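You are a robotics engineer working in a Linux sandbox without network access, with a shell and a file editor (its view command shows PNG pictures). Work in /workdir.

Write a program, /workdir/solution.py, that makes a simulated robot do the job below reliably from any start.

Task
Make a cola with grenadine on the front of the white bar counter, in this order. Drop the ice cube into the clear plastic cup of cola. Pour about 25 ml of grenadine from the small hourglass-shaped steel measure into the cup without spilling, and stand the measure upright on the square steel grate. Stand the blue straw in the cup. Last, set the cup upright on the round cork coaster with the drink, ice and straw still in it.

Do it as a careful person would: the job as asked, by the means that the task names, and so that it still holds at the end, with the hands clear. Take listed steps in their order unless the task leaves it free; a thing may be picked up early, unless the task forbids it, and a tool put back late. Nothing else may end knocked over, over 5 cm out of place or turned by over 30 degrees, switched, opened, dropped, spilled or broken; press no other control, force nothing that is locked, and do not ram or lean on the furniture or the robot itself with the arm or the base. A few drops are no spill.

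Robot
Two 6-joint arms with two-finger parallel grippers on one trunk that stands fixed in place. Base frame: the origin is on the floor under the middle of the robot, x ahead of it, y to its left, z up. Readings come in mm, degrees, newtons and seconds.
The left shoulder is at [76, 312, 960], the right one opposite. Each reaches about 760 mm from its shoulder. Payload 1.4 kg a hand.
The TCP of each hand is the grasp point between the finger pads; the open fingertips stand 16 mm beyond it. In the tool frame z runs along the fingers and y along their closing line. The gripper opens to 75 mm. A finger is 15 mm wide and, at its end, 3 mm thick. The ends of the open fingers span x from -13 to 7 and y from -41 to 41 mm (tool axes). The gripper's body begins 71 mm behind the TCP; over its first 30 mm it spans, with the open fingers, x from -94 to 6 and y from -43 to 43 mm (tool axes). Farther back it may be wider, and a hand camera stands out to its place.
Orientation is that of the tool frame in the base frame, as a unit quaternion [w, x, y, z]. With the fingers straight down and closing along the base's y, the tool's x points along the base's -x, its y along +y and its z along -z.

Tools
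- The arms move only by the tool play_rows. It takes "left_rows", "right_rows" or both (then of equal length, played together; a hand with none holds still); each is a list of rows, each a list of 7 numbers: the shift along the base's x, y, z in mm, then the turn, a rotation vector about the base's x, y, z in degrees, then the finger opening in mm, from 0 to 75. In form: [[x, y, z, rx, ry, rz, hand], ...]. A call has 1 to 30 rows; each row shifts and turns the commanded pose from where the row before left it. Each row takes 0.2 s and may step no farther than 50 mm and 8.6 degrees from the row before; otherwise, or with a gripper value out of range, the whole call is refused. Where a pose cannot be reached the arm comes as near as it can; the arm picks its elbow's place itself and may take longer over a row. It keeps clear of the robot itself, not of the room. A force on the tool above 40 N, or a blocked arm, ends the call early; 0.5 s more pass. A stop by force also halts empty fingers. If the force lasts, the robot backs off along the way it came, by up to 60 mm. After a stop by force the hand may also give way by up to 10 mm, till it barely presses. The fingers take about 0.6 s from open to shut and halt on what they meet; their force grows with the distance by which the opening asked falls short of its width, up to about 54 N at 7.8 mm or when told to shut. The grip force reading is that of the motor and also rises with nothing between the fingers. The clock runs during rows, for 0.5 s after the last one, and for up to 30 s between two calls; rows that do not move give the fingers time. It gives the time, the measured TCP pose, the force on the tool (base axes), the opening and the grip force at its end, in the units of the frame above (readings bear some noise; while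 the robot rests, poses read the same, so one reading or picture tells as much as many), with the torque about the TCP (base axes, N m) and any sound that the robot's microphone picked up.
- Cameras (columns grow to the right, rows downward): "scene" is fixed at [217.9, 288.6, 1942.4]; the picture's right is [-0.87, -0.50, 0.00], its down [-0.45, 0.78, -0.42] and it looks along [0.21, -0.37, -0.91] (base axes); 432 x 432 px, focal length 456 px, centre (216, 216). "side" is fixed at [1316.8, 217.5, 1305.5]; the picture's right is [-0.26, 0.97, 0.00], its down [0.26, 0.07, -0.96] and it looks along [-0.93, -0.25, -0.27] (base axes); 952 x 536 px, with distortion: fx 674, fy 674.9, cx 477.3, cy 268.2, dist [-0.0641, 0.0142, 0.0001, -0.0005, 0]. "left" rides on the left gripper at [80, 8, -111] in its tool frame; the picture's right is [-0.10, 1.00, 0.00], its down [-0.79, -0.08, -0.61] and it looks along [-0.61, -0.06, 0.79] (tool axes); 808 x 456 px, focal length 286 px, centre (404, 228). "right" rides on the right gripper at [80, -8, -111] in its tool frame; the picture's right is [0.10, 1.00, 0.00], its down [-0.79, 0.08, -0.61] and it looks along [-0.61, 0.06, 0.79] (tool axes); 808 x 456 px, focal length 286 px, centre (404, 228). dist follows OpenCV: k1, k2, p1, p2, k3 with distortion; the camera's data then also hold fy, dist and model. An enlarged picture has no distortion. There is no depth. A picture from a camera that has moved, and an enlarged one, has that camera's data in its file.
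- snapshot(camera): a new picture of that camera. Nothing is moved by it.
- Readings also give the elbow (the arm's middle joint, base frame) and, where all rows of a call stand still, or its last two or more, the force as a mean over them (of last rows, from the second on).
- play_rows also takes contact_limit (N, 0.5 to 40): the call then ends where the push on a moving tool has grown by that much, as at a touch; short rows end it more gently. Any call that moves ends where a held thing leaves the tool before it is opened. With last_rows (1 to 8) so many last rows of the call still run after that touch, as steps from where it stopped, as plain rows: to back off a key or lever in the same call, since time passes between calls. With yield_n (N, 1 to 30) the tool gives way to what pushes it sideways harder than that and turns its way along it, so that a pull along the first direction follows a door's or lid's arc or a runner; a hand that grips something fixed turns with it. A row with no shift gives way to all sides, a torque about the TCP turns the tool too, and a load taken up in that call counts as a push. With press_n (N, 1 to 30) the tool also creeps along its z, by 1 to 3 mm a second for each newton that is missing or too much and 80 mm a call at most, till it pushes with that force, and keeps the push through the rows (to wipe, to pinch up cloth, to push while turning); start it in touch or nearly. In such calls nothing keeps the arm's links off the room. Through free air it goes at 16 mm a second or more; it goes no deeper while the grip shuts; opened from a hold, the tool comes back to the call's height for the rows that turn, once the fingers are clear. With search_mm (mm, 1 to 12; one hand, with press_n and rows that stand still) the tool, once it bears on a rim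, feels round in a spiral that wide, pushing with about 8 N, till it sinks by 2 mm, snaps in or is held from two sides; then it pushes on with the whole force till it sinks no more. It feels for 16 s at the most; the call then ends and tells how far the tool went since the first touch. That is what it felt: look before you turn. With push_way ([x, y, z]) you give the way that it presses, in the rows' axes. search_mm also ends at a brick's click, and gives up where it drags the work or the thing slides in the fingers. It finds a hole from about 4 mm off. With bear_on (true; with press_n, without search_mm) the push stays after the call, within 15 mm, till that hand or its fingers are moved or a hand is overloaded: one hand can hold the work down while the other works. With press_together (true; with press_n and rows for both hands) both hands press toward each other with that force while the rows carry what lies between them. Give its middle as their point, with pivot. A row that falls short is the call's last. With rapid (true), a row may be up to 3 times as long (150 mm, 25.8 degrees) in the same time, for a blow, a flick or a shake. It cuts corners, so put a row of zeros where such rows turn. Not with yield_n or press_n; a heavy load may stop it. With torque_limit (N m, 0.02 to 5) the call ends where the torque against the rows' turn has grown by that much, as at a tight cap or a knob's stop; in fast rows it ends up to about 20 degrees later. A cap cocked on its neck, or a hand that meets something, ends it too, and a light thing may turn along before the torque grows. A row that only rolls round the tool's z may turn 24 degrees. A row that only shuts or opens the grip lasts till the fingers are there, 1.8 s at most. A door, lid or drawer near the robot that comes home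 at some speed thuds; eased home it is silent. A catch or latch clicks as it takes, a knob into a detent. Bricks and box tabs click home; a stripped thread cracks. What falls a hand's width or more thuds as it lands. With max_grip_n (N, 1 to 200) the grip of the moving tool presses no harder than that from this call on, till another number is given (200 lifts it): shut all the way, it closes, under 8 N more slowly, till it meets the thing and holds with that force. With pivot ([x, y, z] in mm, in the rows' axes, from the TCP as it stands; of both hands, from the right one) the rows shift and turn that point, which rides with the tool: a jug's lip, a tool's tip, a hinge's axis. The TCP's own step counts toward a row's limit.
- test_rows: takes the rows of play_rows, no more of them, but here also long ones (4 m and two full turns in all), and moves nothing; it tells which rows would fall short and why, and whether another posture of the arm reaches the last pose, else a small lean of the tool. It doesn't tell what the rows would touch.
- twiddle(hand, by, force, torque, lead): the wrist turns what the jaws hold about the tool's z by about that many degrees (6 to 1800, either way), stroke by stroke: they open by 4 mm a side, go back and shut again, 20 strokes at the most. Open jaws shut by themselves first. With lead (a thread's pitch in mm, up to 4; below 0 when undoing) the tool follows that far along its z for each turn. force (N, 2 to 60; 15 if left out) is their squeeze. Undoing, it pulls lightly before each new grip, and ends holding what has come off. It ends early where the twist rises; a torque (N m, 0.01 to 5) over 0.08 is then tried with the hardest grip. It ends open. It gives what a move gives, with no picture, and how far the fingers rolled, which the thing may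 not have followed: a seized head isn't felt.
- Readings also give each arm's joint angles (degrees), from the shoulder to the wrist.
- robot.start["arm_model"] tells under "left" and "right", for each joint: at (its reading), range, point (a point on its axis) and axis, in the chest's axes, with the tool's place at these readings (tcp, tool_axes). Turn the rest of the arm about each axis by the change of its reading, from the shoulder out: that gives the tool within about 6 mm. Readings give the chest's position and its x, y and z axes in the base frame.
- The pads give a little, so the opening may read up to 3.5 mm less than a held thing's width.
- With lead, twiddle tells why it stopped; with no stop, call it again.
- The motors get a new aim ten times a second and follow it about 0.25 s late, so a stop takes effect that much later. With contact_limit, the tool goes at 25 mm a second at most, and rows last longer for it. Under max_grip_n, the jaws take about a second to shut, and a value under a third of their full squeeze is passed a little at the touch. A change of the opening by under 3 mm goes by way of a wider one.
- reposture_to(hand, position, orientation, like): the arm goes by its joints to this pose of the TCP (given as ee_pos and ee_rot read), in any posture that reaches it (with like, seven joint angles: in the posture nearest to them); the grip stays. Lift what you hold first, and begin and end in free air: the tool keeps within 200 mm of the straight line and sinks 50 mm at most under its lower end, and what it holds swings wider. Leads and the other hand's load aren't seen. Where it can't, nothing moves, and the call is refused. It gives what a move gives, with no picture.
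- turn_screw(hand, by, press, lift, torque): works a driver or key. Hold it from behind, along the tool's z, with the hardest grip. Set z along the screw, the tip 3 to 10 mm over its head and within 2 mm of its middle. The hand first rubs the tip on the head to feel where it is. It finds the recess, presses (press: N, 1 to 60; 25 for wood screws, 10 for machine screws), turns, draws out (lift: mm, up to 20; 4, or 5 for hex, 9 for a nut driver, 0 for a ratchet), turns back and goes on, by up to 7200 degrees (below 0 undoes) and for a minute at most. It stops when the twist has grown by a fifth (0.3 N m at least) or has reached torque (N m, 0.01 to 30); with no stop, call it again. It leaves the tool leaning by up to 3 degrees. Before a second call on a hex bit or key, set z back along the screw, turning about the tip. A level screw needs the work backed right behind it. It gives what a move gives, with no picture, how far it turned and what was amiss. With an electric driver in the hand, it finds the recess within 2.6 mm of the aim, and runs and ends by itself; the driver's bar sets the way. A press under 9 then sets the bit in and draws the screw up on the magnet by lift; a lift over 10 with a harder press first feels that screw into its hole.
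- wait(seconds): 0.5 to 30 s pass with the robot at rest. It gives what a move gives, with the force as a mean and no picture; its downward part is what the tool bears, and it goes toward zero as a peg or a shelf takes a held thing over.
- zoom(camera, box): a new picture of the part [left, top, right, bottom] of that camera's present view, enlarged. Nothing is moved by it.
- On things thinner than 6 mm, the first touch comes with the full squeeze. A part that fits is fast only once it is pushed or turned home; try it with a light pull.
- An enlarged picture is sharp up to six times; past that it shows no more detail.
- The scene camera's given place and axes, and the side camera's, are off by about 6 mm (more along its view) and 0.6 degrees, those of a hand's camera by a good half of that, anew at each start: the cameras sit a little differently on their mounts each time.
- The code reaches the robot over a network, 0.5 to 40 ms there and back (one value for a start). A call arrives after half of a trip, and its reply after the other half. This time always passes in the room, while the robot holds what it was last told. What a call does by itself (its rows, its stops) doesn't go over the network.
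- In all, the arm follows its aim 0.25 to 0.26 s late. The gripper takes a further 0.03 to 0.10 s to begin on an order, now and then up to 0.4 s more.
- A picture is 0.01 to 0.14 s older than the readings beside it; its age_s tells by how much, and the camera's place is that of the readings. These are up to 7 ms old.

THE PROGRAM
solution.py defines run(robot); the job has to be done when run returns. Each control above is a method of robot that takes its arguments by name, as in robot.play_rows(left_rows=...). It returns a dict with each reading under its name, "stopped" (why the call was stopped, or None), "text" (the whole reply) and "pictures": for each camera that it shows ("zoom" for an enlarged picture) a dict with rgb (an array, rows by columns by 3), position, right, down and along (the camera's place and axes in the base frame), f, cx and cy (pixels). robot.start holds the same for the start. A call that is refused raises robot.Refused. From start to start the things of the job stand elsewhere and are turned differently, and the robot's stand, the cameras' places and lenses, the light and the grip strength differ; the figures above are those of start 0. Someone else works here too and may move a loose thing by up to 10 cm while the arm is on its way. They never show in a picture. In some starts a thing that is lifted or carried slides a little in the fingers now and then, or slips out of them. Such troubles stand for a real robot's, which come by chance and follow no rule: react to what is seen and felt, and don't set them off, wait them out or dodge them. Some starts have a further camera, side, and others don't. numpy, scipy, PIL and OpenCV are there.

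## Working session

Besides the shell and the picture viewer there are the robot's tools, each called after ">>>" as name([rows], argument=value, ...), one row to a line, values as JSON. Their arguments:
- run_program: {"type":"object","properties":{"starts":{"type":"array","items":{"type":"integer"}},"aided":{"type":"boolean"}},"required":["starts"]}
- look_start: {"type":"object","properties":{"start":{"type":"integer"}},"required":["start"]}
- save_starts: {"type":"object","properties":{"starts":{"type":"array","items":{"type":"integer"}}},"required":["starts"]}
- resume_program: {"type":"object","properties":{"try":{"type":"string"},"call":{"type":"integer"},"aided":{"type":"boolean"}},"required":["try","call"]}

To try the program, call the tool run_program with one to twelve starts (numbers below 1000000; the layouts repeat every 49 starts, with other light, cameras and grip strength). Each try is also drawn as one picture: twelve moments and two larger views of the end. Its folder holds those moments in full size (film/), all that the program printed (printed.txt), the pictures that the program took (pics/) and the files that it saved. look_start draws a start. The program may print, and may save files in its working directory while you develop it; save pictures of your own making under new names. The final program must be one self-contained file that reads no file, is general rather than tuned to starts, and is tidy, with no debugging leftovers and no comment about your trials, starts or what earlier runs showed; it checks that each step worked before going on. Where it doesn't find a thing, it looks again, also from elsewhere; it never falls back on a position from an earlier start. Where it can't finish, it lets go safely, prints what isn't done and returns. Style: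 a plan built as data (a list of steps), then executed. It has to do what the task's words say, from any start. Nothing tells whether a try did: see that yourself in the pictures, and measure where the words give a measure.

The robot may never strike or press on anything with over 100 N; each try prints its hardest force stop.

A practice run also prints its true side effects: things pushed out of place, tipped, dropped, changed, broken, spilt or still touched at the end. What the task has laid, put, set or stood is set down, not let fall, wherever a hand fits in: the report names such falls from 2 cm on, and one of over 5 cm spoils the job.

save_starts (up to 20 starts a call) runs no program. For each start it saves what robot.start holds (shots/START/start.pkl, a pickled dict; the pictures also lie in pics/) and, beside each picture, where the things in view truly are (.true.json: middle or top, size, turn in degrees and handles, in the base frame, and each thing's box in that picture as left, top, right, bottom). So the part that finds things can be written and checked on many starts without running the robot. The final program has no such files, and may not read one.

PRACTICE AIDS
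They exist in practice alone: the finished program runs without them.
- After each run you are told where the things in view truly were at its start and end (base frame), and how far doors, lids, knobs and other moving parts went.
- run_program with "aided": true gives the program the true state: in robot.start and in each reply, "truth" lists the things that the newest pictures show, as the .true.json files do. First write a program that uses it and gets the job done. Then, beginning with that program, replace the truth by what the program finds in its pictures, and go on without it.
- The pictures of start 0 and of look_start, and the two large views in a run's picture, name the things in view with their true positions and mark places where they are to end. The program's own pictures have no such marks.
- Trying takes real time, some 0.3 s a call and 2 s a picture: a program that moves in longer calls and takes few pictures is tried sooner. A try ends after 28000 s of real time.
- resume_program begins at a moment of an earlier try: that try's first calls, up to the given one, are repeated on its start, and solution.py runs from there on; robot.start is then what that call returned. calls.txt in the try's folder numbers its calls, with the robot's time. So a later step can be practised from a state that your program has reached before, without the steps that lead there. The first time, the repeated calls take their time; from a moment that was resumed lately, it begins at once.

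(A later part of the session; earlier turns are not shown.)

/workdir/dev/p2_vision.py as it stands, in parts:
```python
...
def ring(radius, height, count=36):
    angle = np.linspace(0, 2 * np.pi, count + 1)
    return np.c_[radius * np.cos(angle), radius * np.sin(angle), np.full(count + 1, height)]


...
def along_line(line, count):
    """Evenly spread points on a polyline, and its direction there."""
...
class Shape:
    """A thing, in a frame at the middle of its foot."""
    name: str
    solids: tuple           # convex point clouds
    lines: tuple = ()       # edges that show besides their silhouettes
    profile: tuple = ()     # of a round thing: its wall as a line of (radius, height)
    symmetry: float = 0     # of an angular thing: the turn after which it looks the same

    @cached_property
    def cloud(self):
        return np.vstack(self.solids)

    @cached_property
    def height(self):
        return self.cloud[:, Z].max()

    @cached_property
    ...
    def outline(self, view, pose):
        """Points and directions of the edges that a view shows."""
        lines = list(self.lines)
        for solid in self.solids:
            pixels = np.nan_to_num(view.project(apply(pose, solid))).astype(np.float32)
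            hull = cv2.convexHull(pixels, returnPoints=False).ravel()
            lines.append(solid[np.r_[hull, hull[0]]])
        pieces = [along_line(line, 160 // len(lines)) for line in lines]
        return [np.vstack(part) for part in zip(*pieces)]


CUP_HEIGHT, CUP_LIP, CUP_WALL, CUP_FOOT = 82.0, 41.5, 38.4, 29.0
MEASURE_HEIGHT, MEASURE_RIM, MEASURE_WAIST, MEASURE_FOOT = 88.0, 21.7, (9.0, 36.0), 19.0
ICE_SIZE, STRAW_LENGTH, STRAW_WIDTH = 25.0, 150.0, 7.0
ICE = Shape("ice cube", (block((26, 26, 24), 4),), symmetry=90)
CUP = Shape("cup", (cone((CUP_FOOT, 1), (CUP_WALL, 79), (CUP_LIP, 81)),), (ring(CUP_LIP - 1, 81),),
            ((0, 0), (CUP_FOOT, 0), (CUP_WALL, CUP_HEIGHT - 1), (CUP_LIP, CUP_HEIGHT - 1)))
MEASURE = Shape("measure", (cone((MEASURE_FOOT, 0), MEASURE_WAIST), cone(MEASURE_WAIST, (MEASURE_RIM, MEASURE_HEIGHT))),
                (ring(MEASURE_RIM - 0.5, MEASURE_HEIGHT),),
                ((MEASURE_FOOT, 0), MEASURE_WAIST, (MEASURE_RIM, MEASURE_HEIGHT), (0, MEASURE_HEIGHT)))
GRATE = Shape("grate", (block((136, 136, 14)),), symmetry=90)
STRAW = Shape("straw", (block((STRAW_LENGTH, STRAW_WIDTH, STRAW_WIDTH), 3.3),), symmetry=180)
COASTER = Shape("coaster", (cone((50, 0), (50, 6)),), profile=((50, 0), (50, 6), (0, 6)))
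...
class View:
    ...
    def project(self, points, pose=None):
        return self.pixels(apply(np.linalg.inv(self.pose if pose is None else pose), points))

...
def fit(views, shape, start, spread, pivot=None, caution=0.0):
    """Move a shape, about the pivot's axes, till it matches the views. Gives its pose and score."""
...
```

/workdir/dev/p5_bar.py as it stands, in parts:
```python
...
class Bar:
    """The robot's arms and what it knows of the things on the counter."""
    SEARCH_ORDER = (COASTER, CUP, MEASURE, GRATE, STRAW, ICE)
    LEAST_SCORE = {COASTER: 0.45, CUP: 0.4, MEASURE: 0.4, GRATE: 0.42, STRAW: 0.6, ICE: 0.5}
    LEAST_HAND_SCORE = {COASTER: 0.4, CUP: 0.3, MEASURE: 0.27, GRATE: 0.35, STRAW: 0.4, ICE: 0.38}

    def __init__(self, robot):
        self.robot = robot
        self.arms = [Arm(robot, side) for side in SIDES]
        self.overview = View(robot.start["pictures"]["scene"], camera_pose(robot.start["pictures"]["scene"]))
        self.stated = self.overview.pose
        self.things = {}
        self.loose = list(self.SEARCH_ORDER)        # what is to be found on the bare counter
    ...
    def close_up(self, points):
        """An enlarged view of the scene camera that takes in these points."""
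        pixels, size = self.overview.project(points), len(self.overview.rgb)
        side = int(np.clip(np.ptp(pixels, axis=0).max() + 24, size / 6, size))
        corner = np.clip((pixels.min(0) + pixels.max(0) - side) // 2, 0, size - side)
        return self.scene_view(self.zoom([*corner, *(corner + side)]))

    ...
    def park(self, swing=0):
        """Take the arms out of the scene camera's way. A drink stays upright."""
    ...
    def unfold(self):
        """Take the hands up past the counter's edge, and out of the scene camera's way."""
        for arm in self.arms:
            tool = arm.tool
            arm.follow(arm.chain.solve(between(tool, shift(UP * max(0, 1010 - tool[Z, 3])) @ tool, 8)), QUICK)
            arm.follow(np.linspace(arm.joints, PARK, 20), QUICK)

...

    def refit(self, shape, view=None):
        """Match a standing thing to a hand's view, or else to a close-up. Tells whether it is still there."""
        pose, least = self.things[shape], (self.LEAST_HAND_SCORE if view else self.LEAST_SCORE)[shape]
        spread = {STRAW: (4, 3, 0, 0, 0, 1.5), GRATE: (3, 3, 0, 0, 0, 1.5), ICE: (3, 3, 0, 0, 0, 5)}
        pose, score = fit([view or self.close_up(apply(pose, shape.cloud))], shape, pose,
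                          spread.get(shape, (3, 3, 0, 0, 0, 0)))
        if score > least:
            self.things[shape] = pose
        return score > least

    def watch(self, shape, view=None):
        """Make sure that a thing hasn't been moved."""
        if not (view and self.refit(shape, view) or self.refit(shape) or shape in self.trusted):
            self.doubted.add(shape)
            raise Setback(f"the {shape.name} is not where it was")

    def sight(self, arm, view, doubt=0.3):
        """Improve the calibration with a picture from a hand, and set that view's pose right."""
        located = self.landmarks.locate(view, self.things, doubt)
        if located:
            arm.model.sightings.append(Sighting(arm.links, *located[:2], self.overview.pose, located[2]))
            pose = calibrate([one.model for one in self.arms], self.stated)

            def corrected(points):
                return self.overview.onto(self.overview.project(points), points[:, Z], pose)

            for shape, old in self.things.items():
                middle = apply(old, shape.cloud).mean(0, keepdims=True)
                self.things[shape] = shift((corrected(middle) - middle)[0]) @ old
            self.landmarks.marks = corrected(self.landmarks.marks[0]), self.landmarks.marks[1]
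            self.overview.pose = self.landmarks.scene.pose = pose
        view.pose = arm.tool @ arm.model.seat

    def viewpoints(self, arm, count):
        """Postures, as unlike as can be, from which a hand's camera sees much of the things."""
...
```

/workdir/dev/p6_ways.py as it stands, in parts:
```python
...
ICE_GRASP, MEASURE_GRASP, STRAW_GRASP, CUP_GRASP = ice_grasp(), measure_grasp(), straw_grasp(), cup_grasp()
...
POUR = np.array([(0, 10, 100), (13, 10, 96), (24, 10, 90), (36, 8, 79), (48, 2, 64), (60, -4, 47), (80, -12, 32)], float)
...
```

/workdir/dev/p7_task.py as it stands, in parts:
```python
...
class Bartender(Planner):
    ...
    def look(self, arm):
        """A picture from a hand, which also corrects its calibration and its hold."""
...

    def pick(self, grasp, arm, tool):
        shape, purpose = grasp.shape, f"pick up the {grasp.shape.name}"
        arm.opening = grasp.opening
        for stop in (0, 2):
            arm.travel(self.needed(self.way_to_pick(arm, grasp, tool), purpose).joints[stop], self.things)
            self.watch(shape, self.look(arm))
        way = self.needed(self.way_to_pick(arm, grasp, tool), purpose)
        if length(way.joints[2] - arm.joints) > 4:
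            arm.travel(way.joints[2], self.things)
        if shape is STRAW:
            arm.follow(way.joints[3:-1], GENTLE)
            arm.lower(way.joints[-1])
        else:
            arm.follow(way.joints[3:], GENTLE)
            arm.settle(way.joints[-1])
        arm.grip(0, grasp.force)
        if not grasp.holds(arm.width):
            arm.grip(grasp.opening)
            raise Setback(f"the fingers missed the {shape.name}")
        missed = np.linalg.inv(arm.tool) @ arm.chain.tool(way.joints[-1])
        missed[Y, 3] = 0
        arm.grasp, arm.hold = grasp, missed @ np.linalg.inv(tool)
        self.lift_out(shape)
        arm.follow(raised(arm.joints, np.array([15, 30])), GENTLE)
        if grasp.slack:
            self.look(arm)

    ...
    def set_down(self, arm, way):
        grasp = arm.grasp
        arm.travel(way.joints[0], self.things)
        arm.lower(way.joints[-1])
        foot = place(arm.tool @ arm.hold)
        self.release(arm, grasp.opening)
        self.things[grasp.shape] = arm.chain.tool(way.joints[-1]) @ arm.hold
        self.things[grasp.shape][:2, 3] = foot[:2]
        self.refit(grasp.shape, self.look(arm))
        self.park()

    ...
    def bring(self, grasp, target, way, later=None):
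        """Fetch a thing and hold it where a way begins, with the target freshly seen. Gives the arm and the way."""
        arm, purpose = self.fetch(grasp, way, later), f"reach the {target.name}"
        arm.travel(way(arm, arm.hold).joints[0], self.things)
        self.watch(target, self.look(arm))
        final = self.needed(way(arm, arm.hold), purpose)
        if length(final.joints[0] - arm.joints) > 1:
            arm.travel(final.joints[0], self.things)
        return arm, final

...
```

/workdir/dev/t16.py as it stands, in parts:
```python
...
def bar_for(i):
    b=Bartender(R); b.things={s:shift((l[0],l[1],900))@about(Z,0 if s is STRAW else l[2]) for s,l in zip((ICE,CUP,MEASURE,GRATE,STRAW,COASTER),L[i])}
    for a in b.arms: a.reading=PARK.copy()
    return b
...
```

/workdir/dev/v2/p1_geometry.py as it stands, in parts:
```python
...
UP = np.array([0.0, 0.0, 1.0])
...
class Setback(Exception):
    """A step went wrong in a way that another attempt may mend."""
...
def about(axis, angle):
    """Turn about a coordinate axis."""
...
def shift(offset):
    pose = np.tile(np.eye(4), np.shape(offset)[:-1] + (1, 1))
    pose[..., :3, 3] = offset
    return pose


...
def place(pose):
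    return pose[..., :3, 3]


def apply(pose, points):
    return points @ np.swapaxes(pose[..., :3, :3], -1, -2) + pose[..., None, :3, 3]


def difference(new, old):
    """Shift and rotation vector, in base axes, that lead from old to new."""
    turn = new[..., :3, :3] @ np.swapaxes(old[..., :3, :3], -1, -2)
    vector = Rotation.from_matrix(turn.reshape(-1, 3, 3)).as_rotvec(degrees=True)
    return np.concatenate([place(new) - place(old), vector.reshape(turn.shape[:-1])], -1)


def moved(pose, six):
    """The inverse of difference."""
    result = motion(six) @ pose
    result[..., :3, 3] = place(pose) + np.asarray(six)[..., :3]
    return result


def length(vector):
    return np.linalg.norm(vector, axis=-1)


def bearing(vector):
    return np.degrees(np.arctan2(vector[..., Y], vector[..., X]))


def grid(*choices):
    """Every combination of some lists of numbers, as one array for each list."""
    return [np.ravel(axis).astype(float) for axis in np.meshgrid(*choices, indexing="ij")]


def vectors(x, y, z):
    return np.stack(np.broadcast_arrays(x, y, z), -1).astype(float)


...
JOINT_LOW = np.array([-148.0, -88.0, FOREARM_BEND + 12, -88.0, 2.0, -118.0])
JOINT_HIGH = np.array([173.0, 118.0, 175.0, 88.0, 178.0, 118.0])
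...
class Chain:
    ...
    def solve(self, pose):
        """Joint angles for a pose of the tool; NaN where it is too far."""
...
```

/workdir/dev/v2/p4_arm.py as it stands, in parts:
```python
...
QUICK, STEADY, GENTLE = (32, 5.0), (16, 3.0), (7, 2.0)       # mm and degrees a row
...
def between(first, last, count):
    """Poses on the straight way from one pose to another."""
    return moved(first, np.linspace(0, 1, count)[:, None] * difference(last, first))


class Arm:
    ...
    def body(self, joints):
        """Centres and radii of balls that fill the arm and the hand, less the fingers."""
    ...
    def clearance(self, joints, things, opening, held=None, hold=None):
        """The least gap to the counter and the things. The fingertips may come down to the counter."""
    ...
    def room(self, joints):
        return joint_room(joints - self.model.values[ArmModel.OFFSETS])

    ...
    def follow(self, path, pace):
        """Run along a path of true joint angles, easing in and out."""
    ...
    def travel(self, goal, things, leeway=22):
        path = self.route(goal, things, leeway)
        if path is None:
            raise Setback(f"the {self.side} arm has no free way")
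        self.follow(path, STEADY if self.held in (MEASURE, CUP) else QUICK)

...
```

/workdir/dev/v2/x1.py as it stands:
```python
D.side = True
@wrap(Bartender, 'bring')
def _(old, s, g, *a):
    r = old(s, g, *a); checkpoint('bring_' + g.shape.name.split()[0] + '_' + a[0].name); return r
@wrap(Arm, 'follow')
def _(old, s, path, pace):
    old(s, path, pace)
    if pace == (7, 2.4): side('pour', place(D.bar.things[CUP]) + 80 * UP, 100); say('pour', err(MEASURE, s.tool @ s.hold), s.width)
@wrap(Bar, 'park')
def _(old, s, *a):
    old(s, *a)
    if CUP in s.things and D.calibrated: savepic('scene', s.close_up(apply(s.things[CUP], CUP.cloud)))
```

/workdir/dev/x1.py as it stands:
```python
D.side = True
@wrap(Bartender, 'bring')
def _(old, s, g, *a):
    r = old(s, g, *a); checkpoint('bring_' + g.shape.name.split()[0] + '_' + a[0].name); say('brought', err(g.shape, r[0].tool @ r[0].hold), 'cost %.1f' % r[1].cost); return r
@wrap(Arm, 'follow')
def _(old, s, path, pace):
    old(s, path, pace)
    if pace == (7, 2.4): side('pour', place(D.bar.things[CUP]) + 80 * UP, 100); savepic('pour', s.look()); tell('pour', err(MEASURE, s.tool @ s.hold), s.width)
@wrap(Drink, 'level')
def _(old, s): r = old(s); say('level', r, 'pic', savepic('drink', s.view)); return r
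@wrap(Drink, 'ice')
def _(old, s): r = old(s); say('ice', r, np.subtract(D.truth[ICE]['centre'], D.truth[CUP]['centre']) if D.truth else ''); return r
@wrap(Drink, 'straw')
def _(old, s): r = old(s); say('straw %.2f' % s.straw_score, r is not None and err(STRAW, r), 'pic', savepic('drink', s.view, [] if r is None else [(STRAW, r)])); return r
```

```bash
cd /workdir/dev; python - <<'E'
def sub(f,a,b):
    s=open(f).read(); assert s.count(a)==1,(f,a,s.count(a)); open(f,'w').write(s.replace(a,b))
f='p2_vision.py'
s=open(f).read(); i=s.index('        lines = list(self.lines)\n'); j=s.index('CUP_HEIGHT, CUP_LIP')
s=s[:i]+'''        eye = place(np.linalg.inv(pose) @ view.pose)
        lines = self.lines + (self.mouth if eye[Z] > 120 else ())
        count = 160 // len(lines + self.solids)
        pieces, nearer = [along_line(line, count) for line in lines], []
        for solid in sorted(self.solids, key=lambda one: length(one.mean(0) - eye)):
            corners = np.nan_to_num(view.project(apply(pose, solid))).astype(np.float32)
            hull = cv2.convexHull(corners, returnPoints=False).ravel()
            points, directions = along_line(solid[np.r_[hull, hull[0]]], count)
            shown = [all(cv2.pointPolygonTest(other, pixel, False) < 0 for other in nearer)
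                     for pixel in np.nan_to_num(view.project(apply(pose, points))).tolist()]
            pieces.append((points[shown], directions[shown]))
            nearer.append(corners[hull])
        return [np.vstack(part) for part in zip(*pieces)]


'''+s[j:]
open(f,'w').write(s)
sub(f,"    symmetry: float = 0     # of an angular thing: the turn after which it looks the same\n","    symmetry: float = 0     # of an angular thing: the turn after which it looks the same\n    mouth: tuple = ()       # edges that show from above only\n")
sub(f,"88.0, 21.7, (9.0, 36.0), 19.0","88.0, 21.7, (8.5, 35.0), 19.0")
sub(f,'''                (ring(MEASURE_RIM - 0.5, MEASURE_HEIGHT),),
                ((MEASURE_FOOT, 0), MEASURE_WAIST, (MEASURE_RIM, MEASURE_HEIGHT), (0, MEASURE_HEIGHT)))''','''                profile=((MEASURE_FOOT, 0), MEASURE_WAIST, (MEASURE_RIM, MEASURE_HEIGHT), (0, MEASURE_HEIGHT)),
                mouth=(ring(MEASURE_RIM - 0.5, MEASURE_HEIGHT),))''')
f='p5_bar.py'
sub(f,"LEAST_HAND_SCORE = {COASTER: 0.4, CUP: 0.3, MEASURE: 0.27,","LEAST_HAND_SCORE = {COASTER: 0.35, CUP: 0.3, MEASURE: 0.3,")
s=open(f).read(); i=s.index('    def refit(self'); j=s.index('    def sight(self')
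s=s[:i]+'''    def refit(self, shape, view=None):
        """Match a standing thing to a hand's view, or else to a close-up. Tells whether it is still there."""
        old, least = self.things[shape], (self.LEAST_HAND_SCORE if view else self.LEAST_SCORE)[shape]
        view = view or self.close_up(apply(old, shape.cloud))
        spread = {STRAW: (4, 3, 0, 0, 0, 1.5), GRATE: (3, 3, 0, 0, 0, 1.5), ICE: (3, 3, 0, 0, 0, 5)}
        pose, score = fit([view], shape, old, spread.get(shape, (3, 3, 0, 0, 0, 0)))
        if score > least:
            # A view from low down tells the thing's bearing, but hardly its distance or its turn.
            ray = place(old) - place(view.pose)
            steepness, way = min(1, 1.5 * (ray[Z] / length(ray)) ** 2), ray[:2] / length(ray[:2])
            change = difference(pose, old) * (1, 1, 1, 1, 1, steepness)
            change[:2] -= (1 - steepness) * (change[:2] @ way) * way
            self.things[shape] = moved(old, change)
        return score > least

    def watch(self, shape, view=None):
        """Make sure that a thing hasn't been moved."""
        if not (self.refit(shape, view) or shape in self.trusted):
            self.doubted.add(shape)
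            raise Setback(f"the {shape.name} is not where it was")

    def step_aside(self, arm, shape):
        """Swing an arm just out of the scene camera's line to a thing."""
        joints = arm.joints + np.outer(sorted(range(-44, 45, 4), key=abs), (1, 0, 0, 0, 0, 0))
        centres, radii = arm.body(joints)
        ray = place(self.overview.pose) - place(self.things[shape])
        gaps = length(np.cross(centres - place(self.things[shape]), ray / length(ray))) - radii
        free = (gaps.min(1) > 80) & (arm.clearance(joints, self.things, arm.opening, arm.held, arm.hold) > 10)
        if free.any():
            arm.travel(joints[np.argmax(free)], self.things)
        else:
            self.park()

'''+s[j:]
open(f,'w').write(s)
sub(f,'''            arm.follow(arm.chain.solve(between(tool, shift(UP * max(0, 1010 - tool[Z, 3])) @ tool, 8)), QUICK)
''','''            path = arm.chain.solve(between(tool, shift(UP * max(0, 1010 - tool[Z, 3])) @ tool, 8))
            arm.follow(np.clip(path, JOINT_LOW + 5, JOINT_HIGH - 5), QUICK)
''')
f='p7_task.py'
sub(f,'''    def pick(self, grasp, arm, tool):''','''    def sight_up(self, arm, shape):
        """Make sure of a thing's place as a hand comes up to it. The hand may have to make way for that."""
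        view = self.look(arm)
        if not any([self.refit(shape), self.refit(shape, view)]):
            self.step_aside(arm, shape)
            self.watch(shape)

    def pick(self, grasp, arm, tool):''')
sub(f,"            self.watch(shape, self.look(arm))\n","            self.sight_up(arm, shape)\n")
sub(f,"        self.watch(target, self.look(arm))\n","        self.sight_up(arm, target)\n")
sub(f,"        self.refit(grasp.shape, self.look(arm))\n","")
E
cat > t31.py <<'E'
from t16 import *
for i in (1,11,9,31,43):
  b=bar_for(i); b.things.pop(ICE)
  for arm in b.arms:
    for tool in MEASURE_GRASP.tools[:4]:
        hold=np.linalg.inv(tool); row=[]
        for A in (38,48,58,68,78,90):
          for sw in (0,.25,.5):
            tilts=np.linspace(0,64,6); past,over=(np.interp(tilts,POUR[:,0],POUR[:,c]) for c in (1,2))
            heading,aside,swirl=grid(range(-60,61,4),(A,-A),(sw,)); cup=place(b.things[CUP])
            toward=(bearing(cup-arm.chain.root)+heading+aside)[:,None]+np.outer(swirl*aside,tilts/tilts[-1]); facing=bearing(tool[:3,Z])
            m=(shift(cup)@about(Z,toward)@shift(vectors(past,0,CUP_HEIGHT+over))@about(Y,tilts)@shift((-MEASURE_RIM,0,-MEASURE_HEIGHT))@about(Z,-aside-facing)[:,None])
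            q=arm.chain.solve(m@tool); r=arm.room(q).min(1); row.append(int(r.max()))
        if max(row)>0: print(i,arm.side,int(np.degrees(np.arcsin(-tool[2,2]))+.5),np.array(row).reshape(-1,3).tolist())
E
python t31.py
```

```text
1 left 14 [[-99, -99, -99], [3, 3, 3], [29, 29, 30], [42, 42, 42], [49, 49, 49], [52, 52, 51]]
1 left 17 [[-99, -99, -99], [-99, -99, -99], [23, 23, 23], [37, 37, 37], [44, 44, 44], [48, 48, 48]]
1 left 20 [[-99, -99, -99], [-99, -99, -99], [16, 16, 16], [31, 31, 31], [39, 39, 39], [43, 43, 43]]
1 left 25 [[-99, -99, -99], [-99, -99, -99], [-9, -8, -8], [19, 19, 19], [29, 29, 29], [33, 33, 33]]
11 left 14 [[-99, -99, -99], [-99, -99, -99], [-99, -99, -99], [-5, -6, -5], [16, 16, 16], [23, 23, 23]]
11 left 17 [[-99, -99, -99], [-99, -99, -99], [-99, -99, -99], [-99, -99, -99], [6, 6, 6], [14, 15, 15]]
11 left 20 [[-99, -99, -99], [-99, -99, -99], [-99, -99, -99], [-99, -99, -99], [-99, -99, -99], [1, 2, 2]]
11 right 14 [[-99, -99, -99], [7, 7, 7], [31, 31, 31], [43, 43, 43], [50, 50, 49], [54, 53, 51]]
11 right 17 [[-99, -99, -99], [-8, -8, -8], [25, 26, 25], [38, 39, 39], [46, 46, 46], [49, 49, 49]]
11 right 20 [[-99, -99, -99], [-99, -99, -99], [18, 18, 18], [33, 33, 33], [41, 41, 41], [44, 45, 45]]
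11 right 25 [[-99, -99, -99], [-99, -99, -99], [0, 0, 0], [21, 21, 21], [31, 31, 31], [35, 35, 35]]
9 left 14 [[9, 10, 10], [35, 35, 35], [49, 49, 49], [58, 57, 56], [59, 60, 53], [55, 53, 52]]
9 left 17 [[1, 2, 3], [31, 31, 31], [45, 45, 45], [55, 54, 53], [59, 57, 54], [56, 56, 52]]
9 left 20 [[-99, -99, -99], [26, 26, 26], [41, 41, 41], [50, 51, 50], [57, 55, 53], [57, 56, 53]]
9 left 25 [[-99, -99, -99], [15, 15, 15], [32, 32, 32], [42, 42, 42], [49, 49, 48], [52, 52, 50]]
9 right 14 [[-99, -99, -99], [13, 13, 13], [34, 34, 34], [45, 45, 45], [52, 52, 50], [55, 54, 51]]
9 right 17 [[-99, -99, -99], [3, 3, 3], [28, 29, 29], [41, 41, 41], [48, 48, 47], [51, 51, 50]]
9 right 20 [[-99, -99, -99], [-99, -99, -99], [22, 22, 22], [36, 36, 36], [43, 43, 43], [47, 47, 47]]
9 right 25 [[-99, -99, -99], [-99, -99, -99], [7, 8, 8], [25, 25, 25], [34, 34, 34], [37, 37, 37]]
31 left 14 [[-99, -99, -99], [19, 19, 19], [38, 38, 38], [49, 49, 48], [55, 54, 52], [56, 54, 52]]
31 left 17 [[-99, -99, -99], [12, 12, 12], [33, 33, 33], [44, 44, 44], [51, 51, 50], [54, 54, 51]]
31 left 20 [[-99, -99, -99], [3, 3, 3], [27, 27, 27], [39, 40, 40], [46, 47, 46], [50, 50, 49]]
31 left 25 [[-99, -99, -99], [-99, -99, -99], [15, 15, 15], [30, 30, 29], [38, 38, 38], [41, 41, 41]]
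43 left 14 [[-99, -99, -99], [-99, -99, -99], [26, 26, 26], [39, 39, 39], [47, 47, 47], [50, 50, 50]]
43 left 17 [[-99, -99, -99], [-99, -99, -99], [19, 20, 20], [34, 34, 34], [42, 42, 42], [46, 46, 46]]
43 left 20 [[-99, -99, -99], [-99, -99, -99], [11, 11, 11], [28, 28, 28], [37, 37, 37], [40, 41, 41]]
43 left 25 [[-99, -99, -99], [-99, -99, -99], [-99, -99, -99], [15, 15, 15], [26, 26, 26], [30, 30, 30]]
43 right 14 [[-99, -99, -99], [22, 22, 22], [40, 40, 40], [50, 50, 50], [56, 55, 53], [56, 55, 52]]
43 right 17 [[-99, -99, -99], [16, 16, 16], [35, 35, 35], [46, 46, 46], [53, 52, 50], [56, 54, 51]]
43 right 20 [[-99, -99, -99], [8, 8, 9], [29, 29, 29], [41, 41, 41], [48, 48, 48], [51, 52, 50]]
43 right 25 [[-99, -99, -99], [-99, -99, -99], [18, 19, 19], [32, 32, 32], [40, 40, 40], [43, 43, 43]]
```

```bash
cd /workdir/dev; ls -la; wc -l p*.py dbg.py x1.py; cat build.sh; cat p1_geometry.py
```

```text
total 140428
drwxr-xr-x 4 agent agent      4096 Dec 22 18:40 .
drwxr-xr-x 7 agent agent      4096 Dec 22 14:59 ..
-rw-r--r-- 1 agent agent   3872134 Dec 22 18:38 a.png
-rw-r--r-- 1 agent agent      5592 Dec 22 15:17 align.py
-rw-r--r-- 1 agent agent   3374971 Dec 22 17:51 b.png
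-rwxr-xr-x 1 agent agent       230 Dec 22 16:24 build.sh
-rw-r--r-- 1 agent agent      9182 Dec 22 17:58 dbg.py
-rw-r--r-- 1 agent agent      1066 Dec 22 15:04 e1.py
-rw-r--r-- 1 agent agent      1787 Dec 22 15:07 e2.py
-rw-r--r-- 1 agent agent      1663 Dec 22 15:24 e3.py
-rw-r--r-- 1 agent agent      1979 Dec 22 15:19 fit.py
-rw-r--r-- 1 agent agent      3272 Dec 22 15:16 harness.py
-rw-r--r-- 1 agent agent      1981 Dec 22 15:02 kin.py
-rw-r--r-- 1 agent agent      7184 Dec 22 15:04 layouts.npy
-rw-r--r-- 1 agent agent      1520 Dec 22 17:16 level.py
-rw-r--r-- 1 agent agent      1050 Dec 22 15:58 lib.py
-rw-r--r-- 1 agent agent   2722265 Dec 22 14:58 m_scene.png
-rw-r--r-- 1 agent agent   2421416 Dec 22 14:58 m_side.png
-rw-r--r-- 1 agent agent       708 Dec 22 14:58 mont.py
-rw-r--r-- 1 agent agent 131043762 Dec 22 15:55 mos.pkl
-rw-r--r-- 1 agent agent      1717 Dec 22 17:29 o1.txt
-rw-r--r-- 1 agent agent      1620 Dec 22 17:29 o2.txt
-rw-r--r-- 1 agent agent      8372 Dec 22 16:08 old_photometric.py
-rw-r--r-- 1 agent agent      6739 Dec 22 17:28 p1_geometry.py
-rw-r--r-- 1 agent agent     17460 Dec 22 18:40 p2_vision.py
-rw-r--r-- 1 agent agent      7837 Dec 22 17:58 p3_calib.py
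-rw-r--r-- 1 agent agent     12638 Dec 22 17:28 p4_arm.py
-rw-r--r-- 1 agent agent      9001 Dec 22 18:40 p5_bar.py
-rw-r--r-- 1 agent agent     10498 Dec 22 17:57 p6_ways.py
-rw-r--r-- 1 agent agent     10705 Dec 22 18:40 p7_task.py
-rw-r--r-- 1 agent agent      1212 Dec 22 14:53 summ.py
-rw-r--r-- 1 agent agent       357 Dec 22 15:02 t1.py
-rw-r--r-- 1 agent agent      1129 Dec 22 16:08 t10.py
-rw-r--r-- 1 agent agent       667 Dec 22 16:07 t11.py
-rw-r--r-- 1 agent agent      1355 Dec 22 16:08 t12.py
-rw-r--r-- 1 agent agent      2744 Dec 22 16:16 t13.py
-rw-r--r-- 1 agent agent      1390 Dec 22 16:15 t14.py
-rw-r--r-- 1 agent agent      1044 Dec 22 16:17 t15.py
-rw-r--r-- 1 agent agent      1859 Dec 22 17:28 t16.py
-rw-r--r-- 1 agent agent       645 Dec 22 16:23 t17.py
-rw-r--r-- 1 agent agent      1206 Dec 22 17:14 t18.py
-rw-r--r-- 1 agent agent      1599 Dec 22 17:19 t19.py
-rw-r--r-- 1 agent agent      1006 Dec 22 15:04 t2.py
-rw-r--r-- 1 agent agent       230 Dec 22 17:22 t20.py
-rw-r--r-- 1 agent agent       386 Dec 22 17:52 t21.py
-rw-r--r-- 1 agent agent       601 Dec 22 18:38 t22.py
-rw-r--r-- 1 agent agent       571 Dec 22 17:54 t23.py
-rw-r--r-- 1 agent agent      1902 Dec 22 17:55 t24.py
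-rw-r--r-- 1 agent agent      1133 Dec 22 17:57 t25.py
-rw-r--r-- 1 agent agent       527 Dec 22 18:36 t26.py
-rw-r--r-- 1 agent agent      1032 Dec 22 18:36 t27.py
-rw-r--r-- 1 agent agent      1282 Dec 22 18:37 t28.py
-rw-r--r-- 1 agent agent       860 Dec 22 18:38 t29.py
-rw-r--r-- 1 agent agent       440 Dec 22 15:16 t3.py
-rw-r--r-- 1 agent agent      2456 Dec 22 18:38 t30.py
-rw-r--r-- 1 agent agent       957 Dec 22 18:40 t31.py
-rw-r--r-- 1 agent agent       663 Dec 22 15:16 t4.py
-rw-r--r-- 1 agent agent      1202 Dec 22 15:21 t5.py
-rw-r--r-- 1 agent agent       657 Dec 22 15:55 t6.py
-rw-r--r-- 1 agent agent      1166 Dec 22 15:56 t7.py
-rw-r--r-- 1 agent agent      1120 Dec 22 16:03 t8.py
-rw-r--r-- 1 agent agent       722 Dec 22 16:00 t9.py
-rw-r--r-- 1 agent agent       604 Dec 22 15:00 tile.py
-rw-r--r-- 1 agent agent      1790 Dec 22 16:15 tips.pkl
drwxr-xr-x 2 agent agent      4096 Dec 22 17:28 v1
drwxr-xr-x 2 agent agent      4096 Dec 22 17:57 v2
-rw-r--r-- 1 agent agent      1374 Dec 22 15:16 vis.py
-rw-r--r-- 1 agent agent       922 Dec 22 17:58 x1.py
-rw-r--r-- 1 agent agent      1384 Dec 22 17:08 x2.py
  176 p1_geometry.py
  342 p2_vision.py
  152 p3_calib.py
  242 p4_arm.py
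  173 p5_bar.py
  194 p6_ways.py
  279 p7_task.py
  149 dbg.py
   14 x1.py
 1721 total
#!/bin/bash
cd /workdir/dev; cat p[0-9]_*.py > ../solution.py
if [ "$1" != final ]; then cat dbg.py ${2:-/dev/null} >> ../solution.py; fi
python -c "import ast;ast.parse(open('/workdir/solution.py').read())"; wc -l ../solution.py
"""Make a cola with grenadine: ice, grenadine, straw, and the cup onto the coaster.

Lengths are in mm and angles in degrees. Poses are 4 x 4 matrices in the base frame,
and most functions take whole stacks of them.
"""
import itertools
from collections.abc import Callable
from contextlib import suppress
from dataclasses import dataclass
from functools import cached_property

import cv2
import numpy as np
from scipy.optimize import least_squares
from scipy.spatial.transform import Rotation

X, Y, Z = range(3)
UP = np.array([0.0, 0.0, 1.0])
SIDES = ("left", "right")
COUNTER = 900.0
RANDOM = np.random.default_rng(0)


class Setback(Exception):
    """A step went wrong in a way that another attempt may mend."""


# ---------------------------------------------------------------- geometry

def about(axis, angle):
    """Turn about a coordinate axis."""
    angle = np.radians(angle)
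    pose = np.tile(np.eye(4), np.shape(angle) + (1, 1))
    i, j = (axis + 1) % 3, (axis + 2) % 3
    pose[..., i, i] = pose[..., j, j] = np.cos(angle)
    pose[..., j, i], pose[..., i, j] = np.sin(angle), -np.sin(angle)
    return pose


def shift(offset):
    pose = np.tile(np.eye(4), np.shape(offset)[:-1] + (1, 1))
    pose[..., :3, 3] = offset
    return pose


def motion(six):
    """Pose from a shift and a rotation vector."""
    six = np.asarray(six, float)
    pose = shift(six[..., :3])
    turns = Rotation.from_rotvec(six[..., 3:].reshape(-1, 3), degrees=True)
    pose[..., :3, :3] = turns.as_matrix().reshape(six.shape[:-1] + (3, 3))
    return pose


def pointing(heading, pitch):
    """The tool's attitude with its fingers level, pointing this way and so far below the horizon."""
    return about(Z, heading) @ about(Y, 90 + pitch)


def place(pose):
    return pose[..., :3, 3]


def apply(pose, points):
    return points @ np.swapaxes(pose[..., :3, :3], -1, -2) + pose[..., None, :3, 3]


def difference(new, old):
    """Shift and rotation vector, in base axes, that lead from old to new."""
    turn = new[..., :3, :3] @ np.swapaxes(old[..., :3, :3], -1, -2)
    vector = Rotation.from_matrix(turn.reshape(-1, 3, 3)).as_rotvec(degrees=True)
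    return np.concatenate([place(new) - place(old), vector.reshape(turn.shape[:-1])], -1)


def moved(pose, six):
    """The inverse of difference."""
    result = motion(six) @ pose
    result[..., :3, 3] = place(pose) + np.asarray(six)[..., :3]
    return result


def length(vector):
    return np.linalg.norm(vector, axis=-1)


def bearing(vector):
    return np.degrees(np.arctan2(vector[..., Y], vector[..., X]))


def grid(*choices):
    """Every combination of some lists of numbers, as one array for each list."""
    return [np.ravel(axis).astype(float) for axis in np.meshgrid(*choices, indexing="ij")]


def vectors(x, y, z):
    return np.stack(np.broadcast_arrays(x, y, z), -1).astype(float)


def climb(score, cover, tries, rounds):
    """The offset that maximises score, found by sampling from a covariance and narrowing it."""
    mean, least = np.zeros(len(cover)), cover / 2500
    for _ in range(rounds):
        offsets = RANDOM.multivariate_normal(mean, cover, tries, check_valid="ignore")
        best = offsets[np.argsort(-score(offsets))[:max(15, tries // 50)]]
        mean, cover = best.mean(0), 1.4 * np.cov(best.T) + least
    return mean, cover


# -------------------------------------------------------------- kinematics

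UPPER_ARM, FOREARM, FOREARM_BEND, WRIST, SHOULDER = 264.0, 252.24, 13.76, 73.9, 20.0
TOOL = np.array([44.0, 0.0, 166.4])
JOINT_AXES = (Z, Y, Y, Y, X, Z)
JOINT_LOW = np.array([-148.0, -88.0, FOREARM_BEND + 12, -88.0, 2.0, -118.0])
JOINT_HIGH = np.array([173.0, 118.0, 175.0, 88.0, 178.0, 118.0])
LINK_MASSES = ((1, (0, 0, 130), 1.3), (2, (-40, 0, 130), 1.0), (3, (0, 0, 40), 0.45),
               (4, (0, 0, 20), 0.4), (5, (0, 0, 80), 0.7))


class Chain:
    """The kinematics of one arm."""

    def __init__(self, side, chest):
        self.mirror = mirror = 1 if side == "right" else -1
        self.signs = np.array([mirror, 1, 1, 1, mirror, mirror])
        self.root = np.asarray(chest, float) + (60, -300 * mirror, 0)

    def frames(self, joints):
        """The frame after each joint, and the tool's."""
        angles = (np.asarray(joints, float) - (0, 0, 0, 0, 90, 0)) * self.signs
        bend = np.radians(FOREARM_BEND)
        links = (self.root, (SHOULDER, 0, 0), (0, 0, UPPER_ARM),
                 (-FOREARM * np.sin(bend), 0, FOREARM * np.cos(bend)), (0, 0, WRIST), (0, 0, 0))
        frames = [np.eye(4)]
        for index, (link, axis) in enumerate(zip(links, JOINT_AXES)):
            frames.append(frames[-1] @ shift(link) @ about(axis, angles[..., index]))
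        return frames[1:] + [frames[-1] @ shift(TOOL)]

    def tool(self, joints):
        return self.frames(joints)[-1]

    def solve(self, pose):
        """Joint angles for a pose of the tool; NaN where it is too far."""
        wrist = place(pose) - pose[..., :3, :3] @ TOOL - self.root
        swing = bearing(wrist)
        local = about(Z, -swing) @ pose
        yaw = np.degrees(np.arcsin(np.clip(-local[..., 1, 2], -1, 1)))
        pitch = np.arctan2(local[..., 0, 2], local[..., 2, 2]) % (2 * np.pi)
        rest = about(X, -yaw) @ about(Y, -np.degrees(pitch)) @ local
        out = length(wrist[..., :2]) - SHOULDER - WRIST * np.sin(pitch)
        up = wrist[..., 2] - WRIST * np.cos(pitch)
        cosine = (out ** 2 + up ** 2 - UPPER_ARM ** 2 - FOREARM ** 2) / (2 * UPPER_ARM * FOREARM)
        bend = np.arccos(np.where(np.abs(cosine) <= 1, cosine, np.nan))
        shoulder = np.degrees(np.arctan2(out, up) - np.arctan2(
            FOREARM * np.sin(bend), UPPER_ARM + FOREARM * np.cos(bend)))
        elbow = np.degrees(bend) + FOREARM_BEND
        angles = np.stack([swing, shoulder, elbow, np.degrees(pitch) - shoulder - elbow,
                           yaw, bearing(rest[..., :2, 0])], -1)
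        return angles * self.signs + (0, 0, 0, 0, 90, 0)

    def torques(self, joints):
        """What gravity exerts on each joint, in N m."""
        frames = self.frames(joints)
        torques = np.zeros(np.shape(joints))
        for link, centre, mass in LINK_MASSES:
            point = apply(frames[link], np.array([centre], float))[..., 0, :]
            for joint in range(link + 1):
                moment = np.cross(point - place(frames[joint]), -9.81e-3 * mass * UP)
                torques[..., joint] += (moment * frames[joint][..., :3, JOINT_AXES[joint]]).sum(-1)
        return torques * self.signs


def joint_room(joints):
    """Degrees left to the nearest joint limit; negative where the pose can't be reached."""
    return np.nan_to_num(np.minimum(joints - JOINT_LOW, JOINT_HIGH - joints).min(-1), nan=-99)
```

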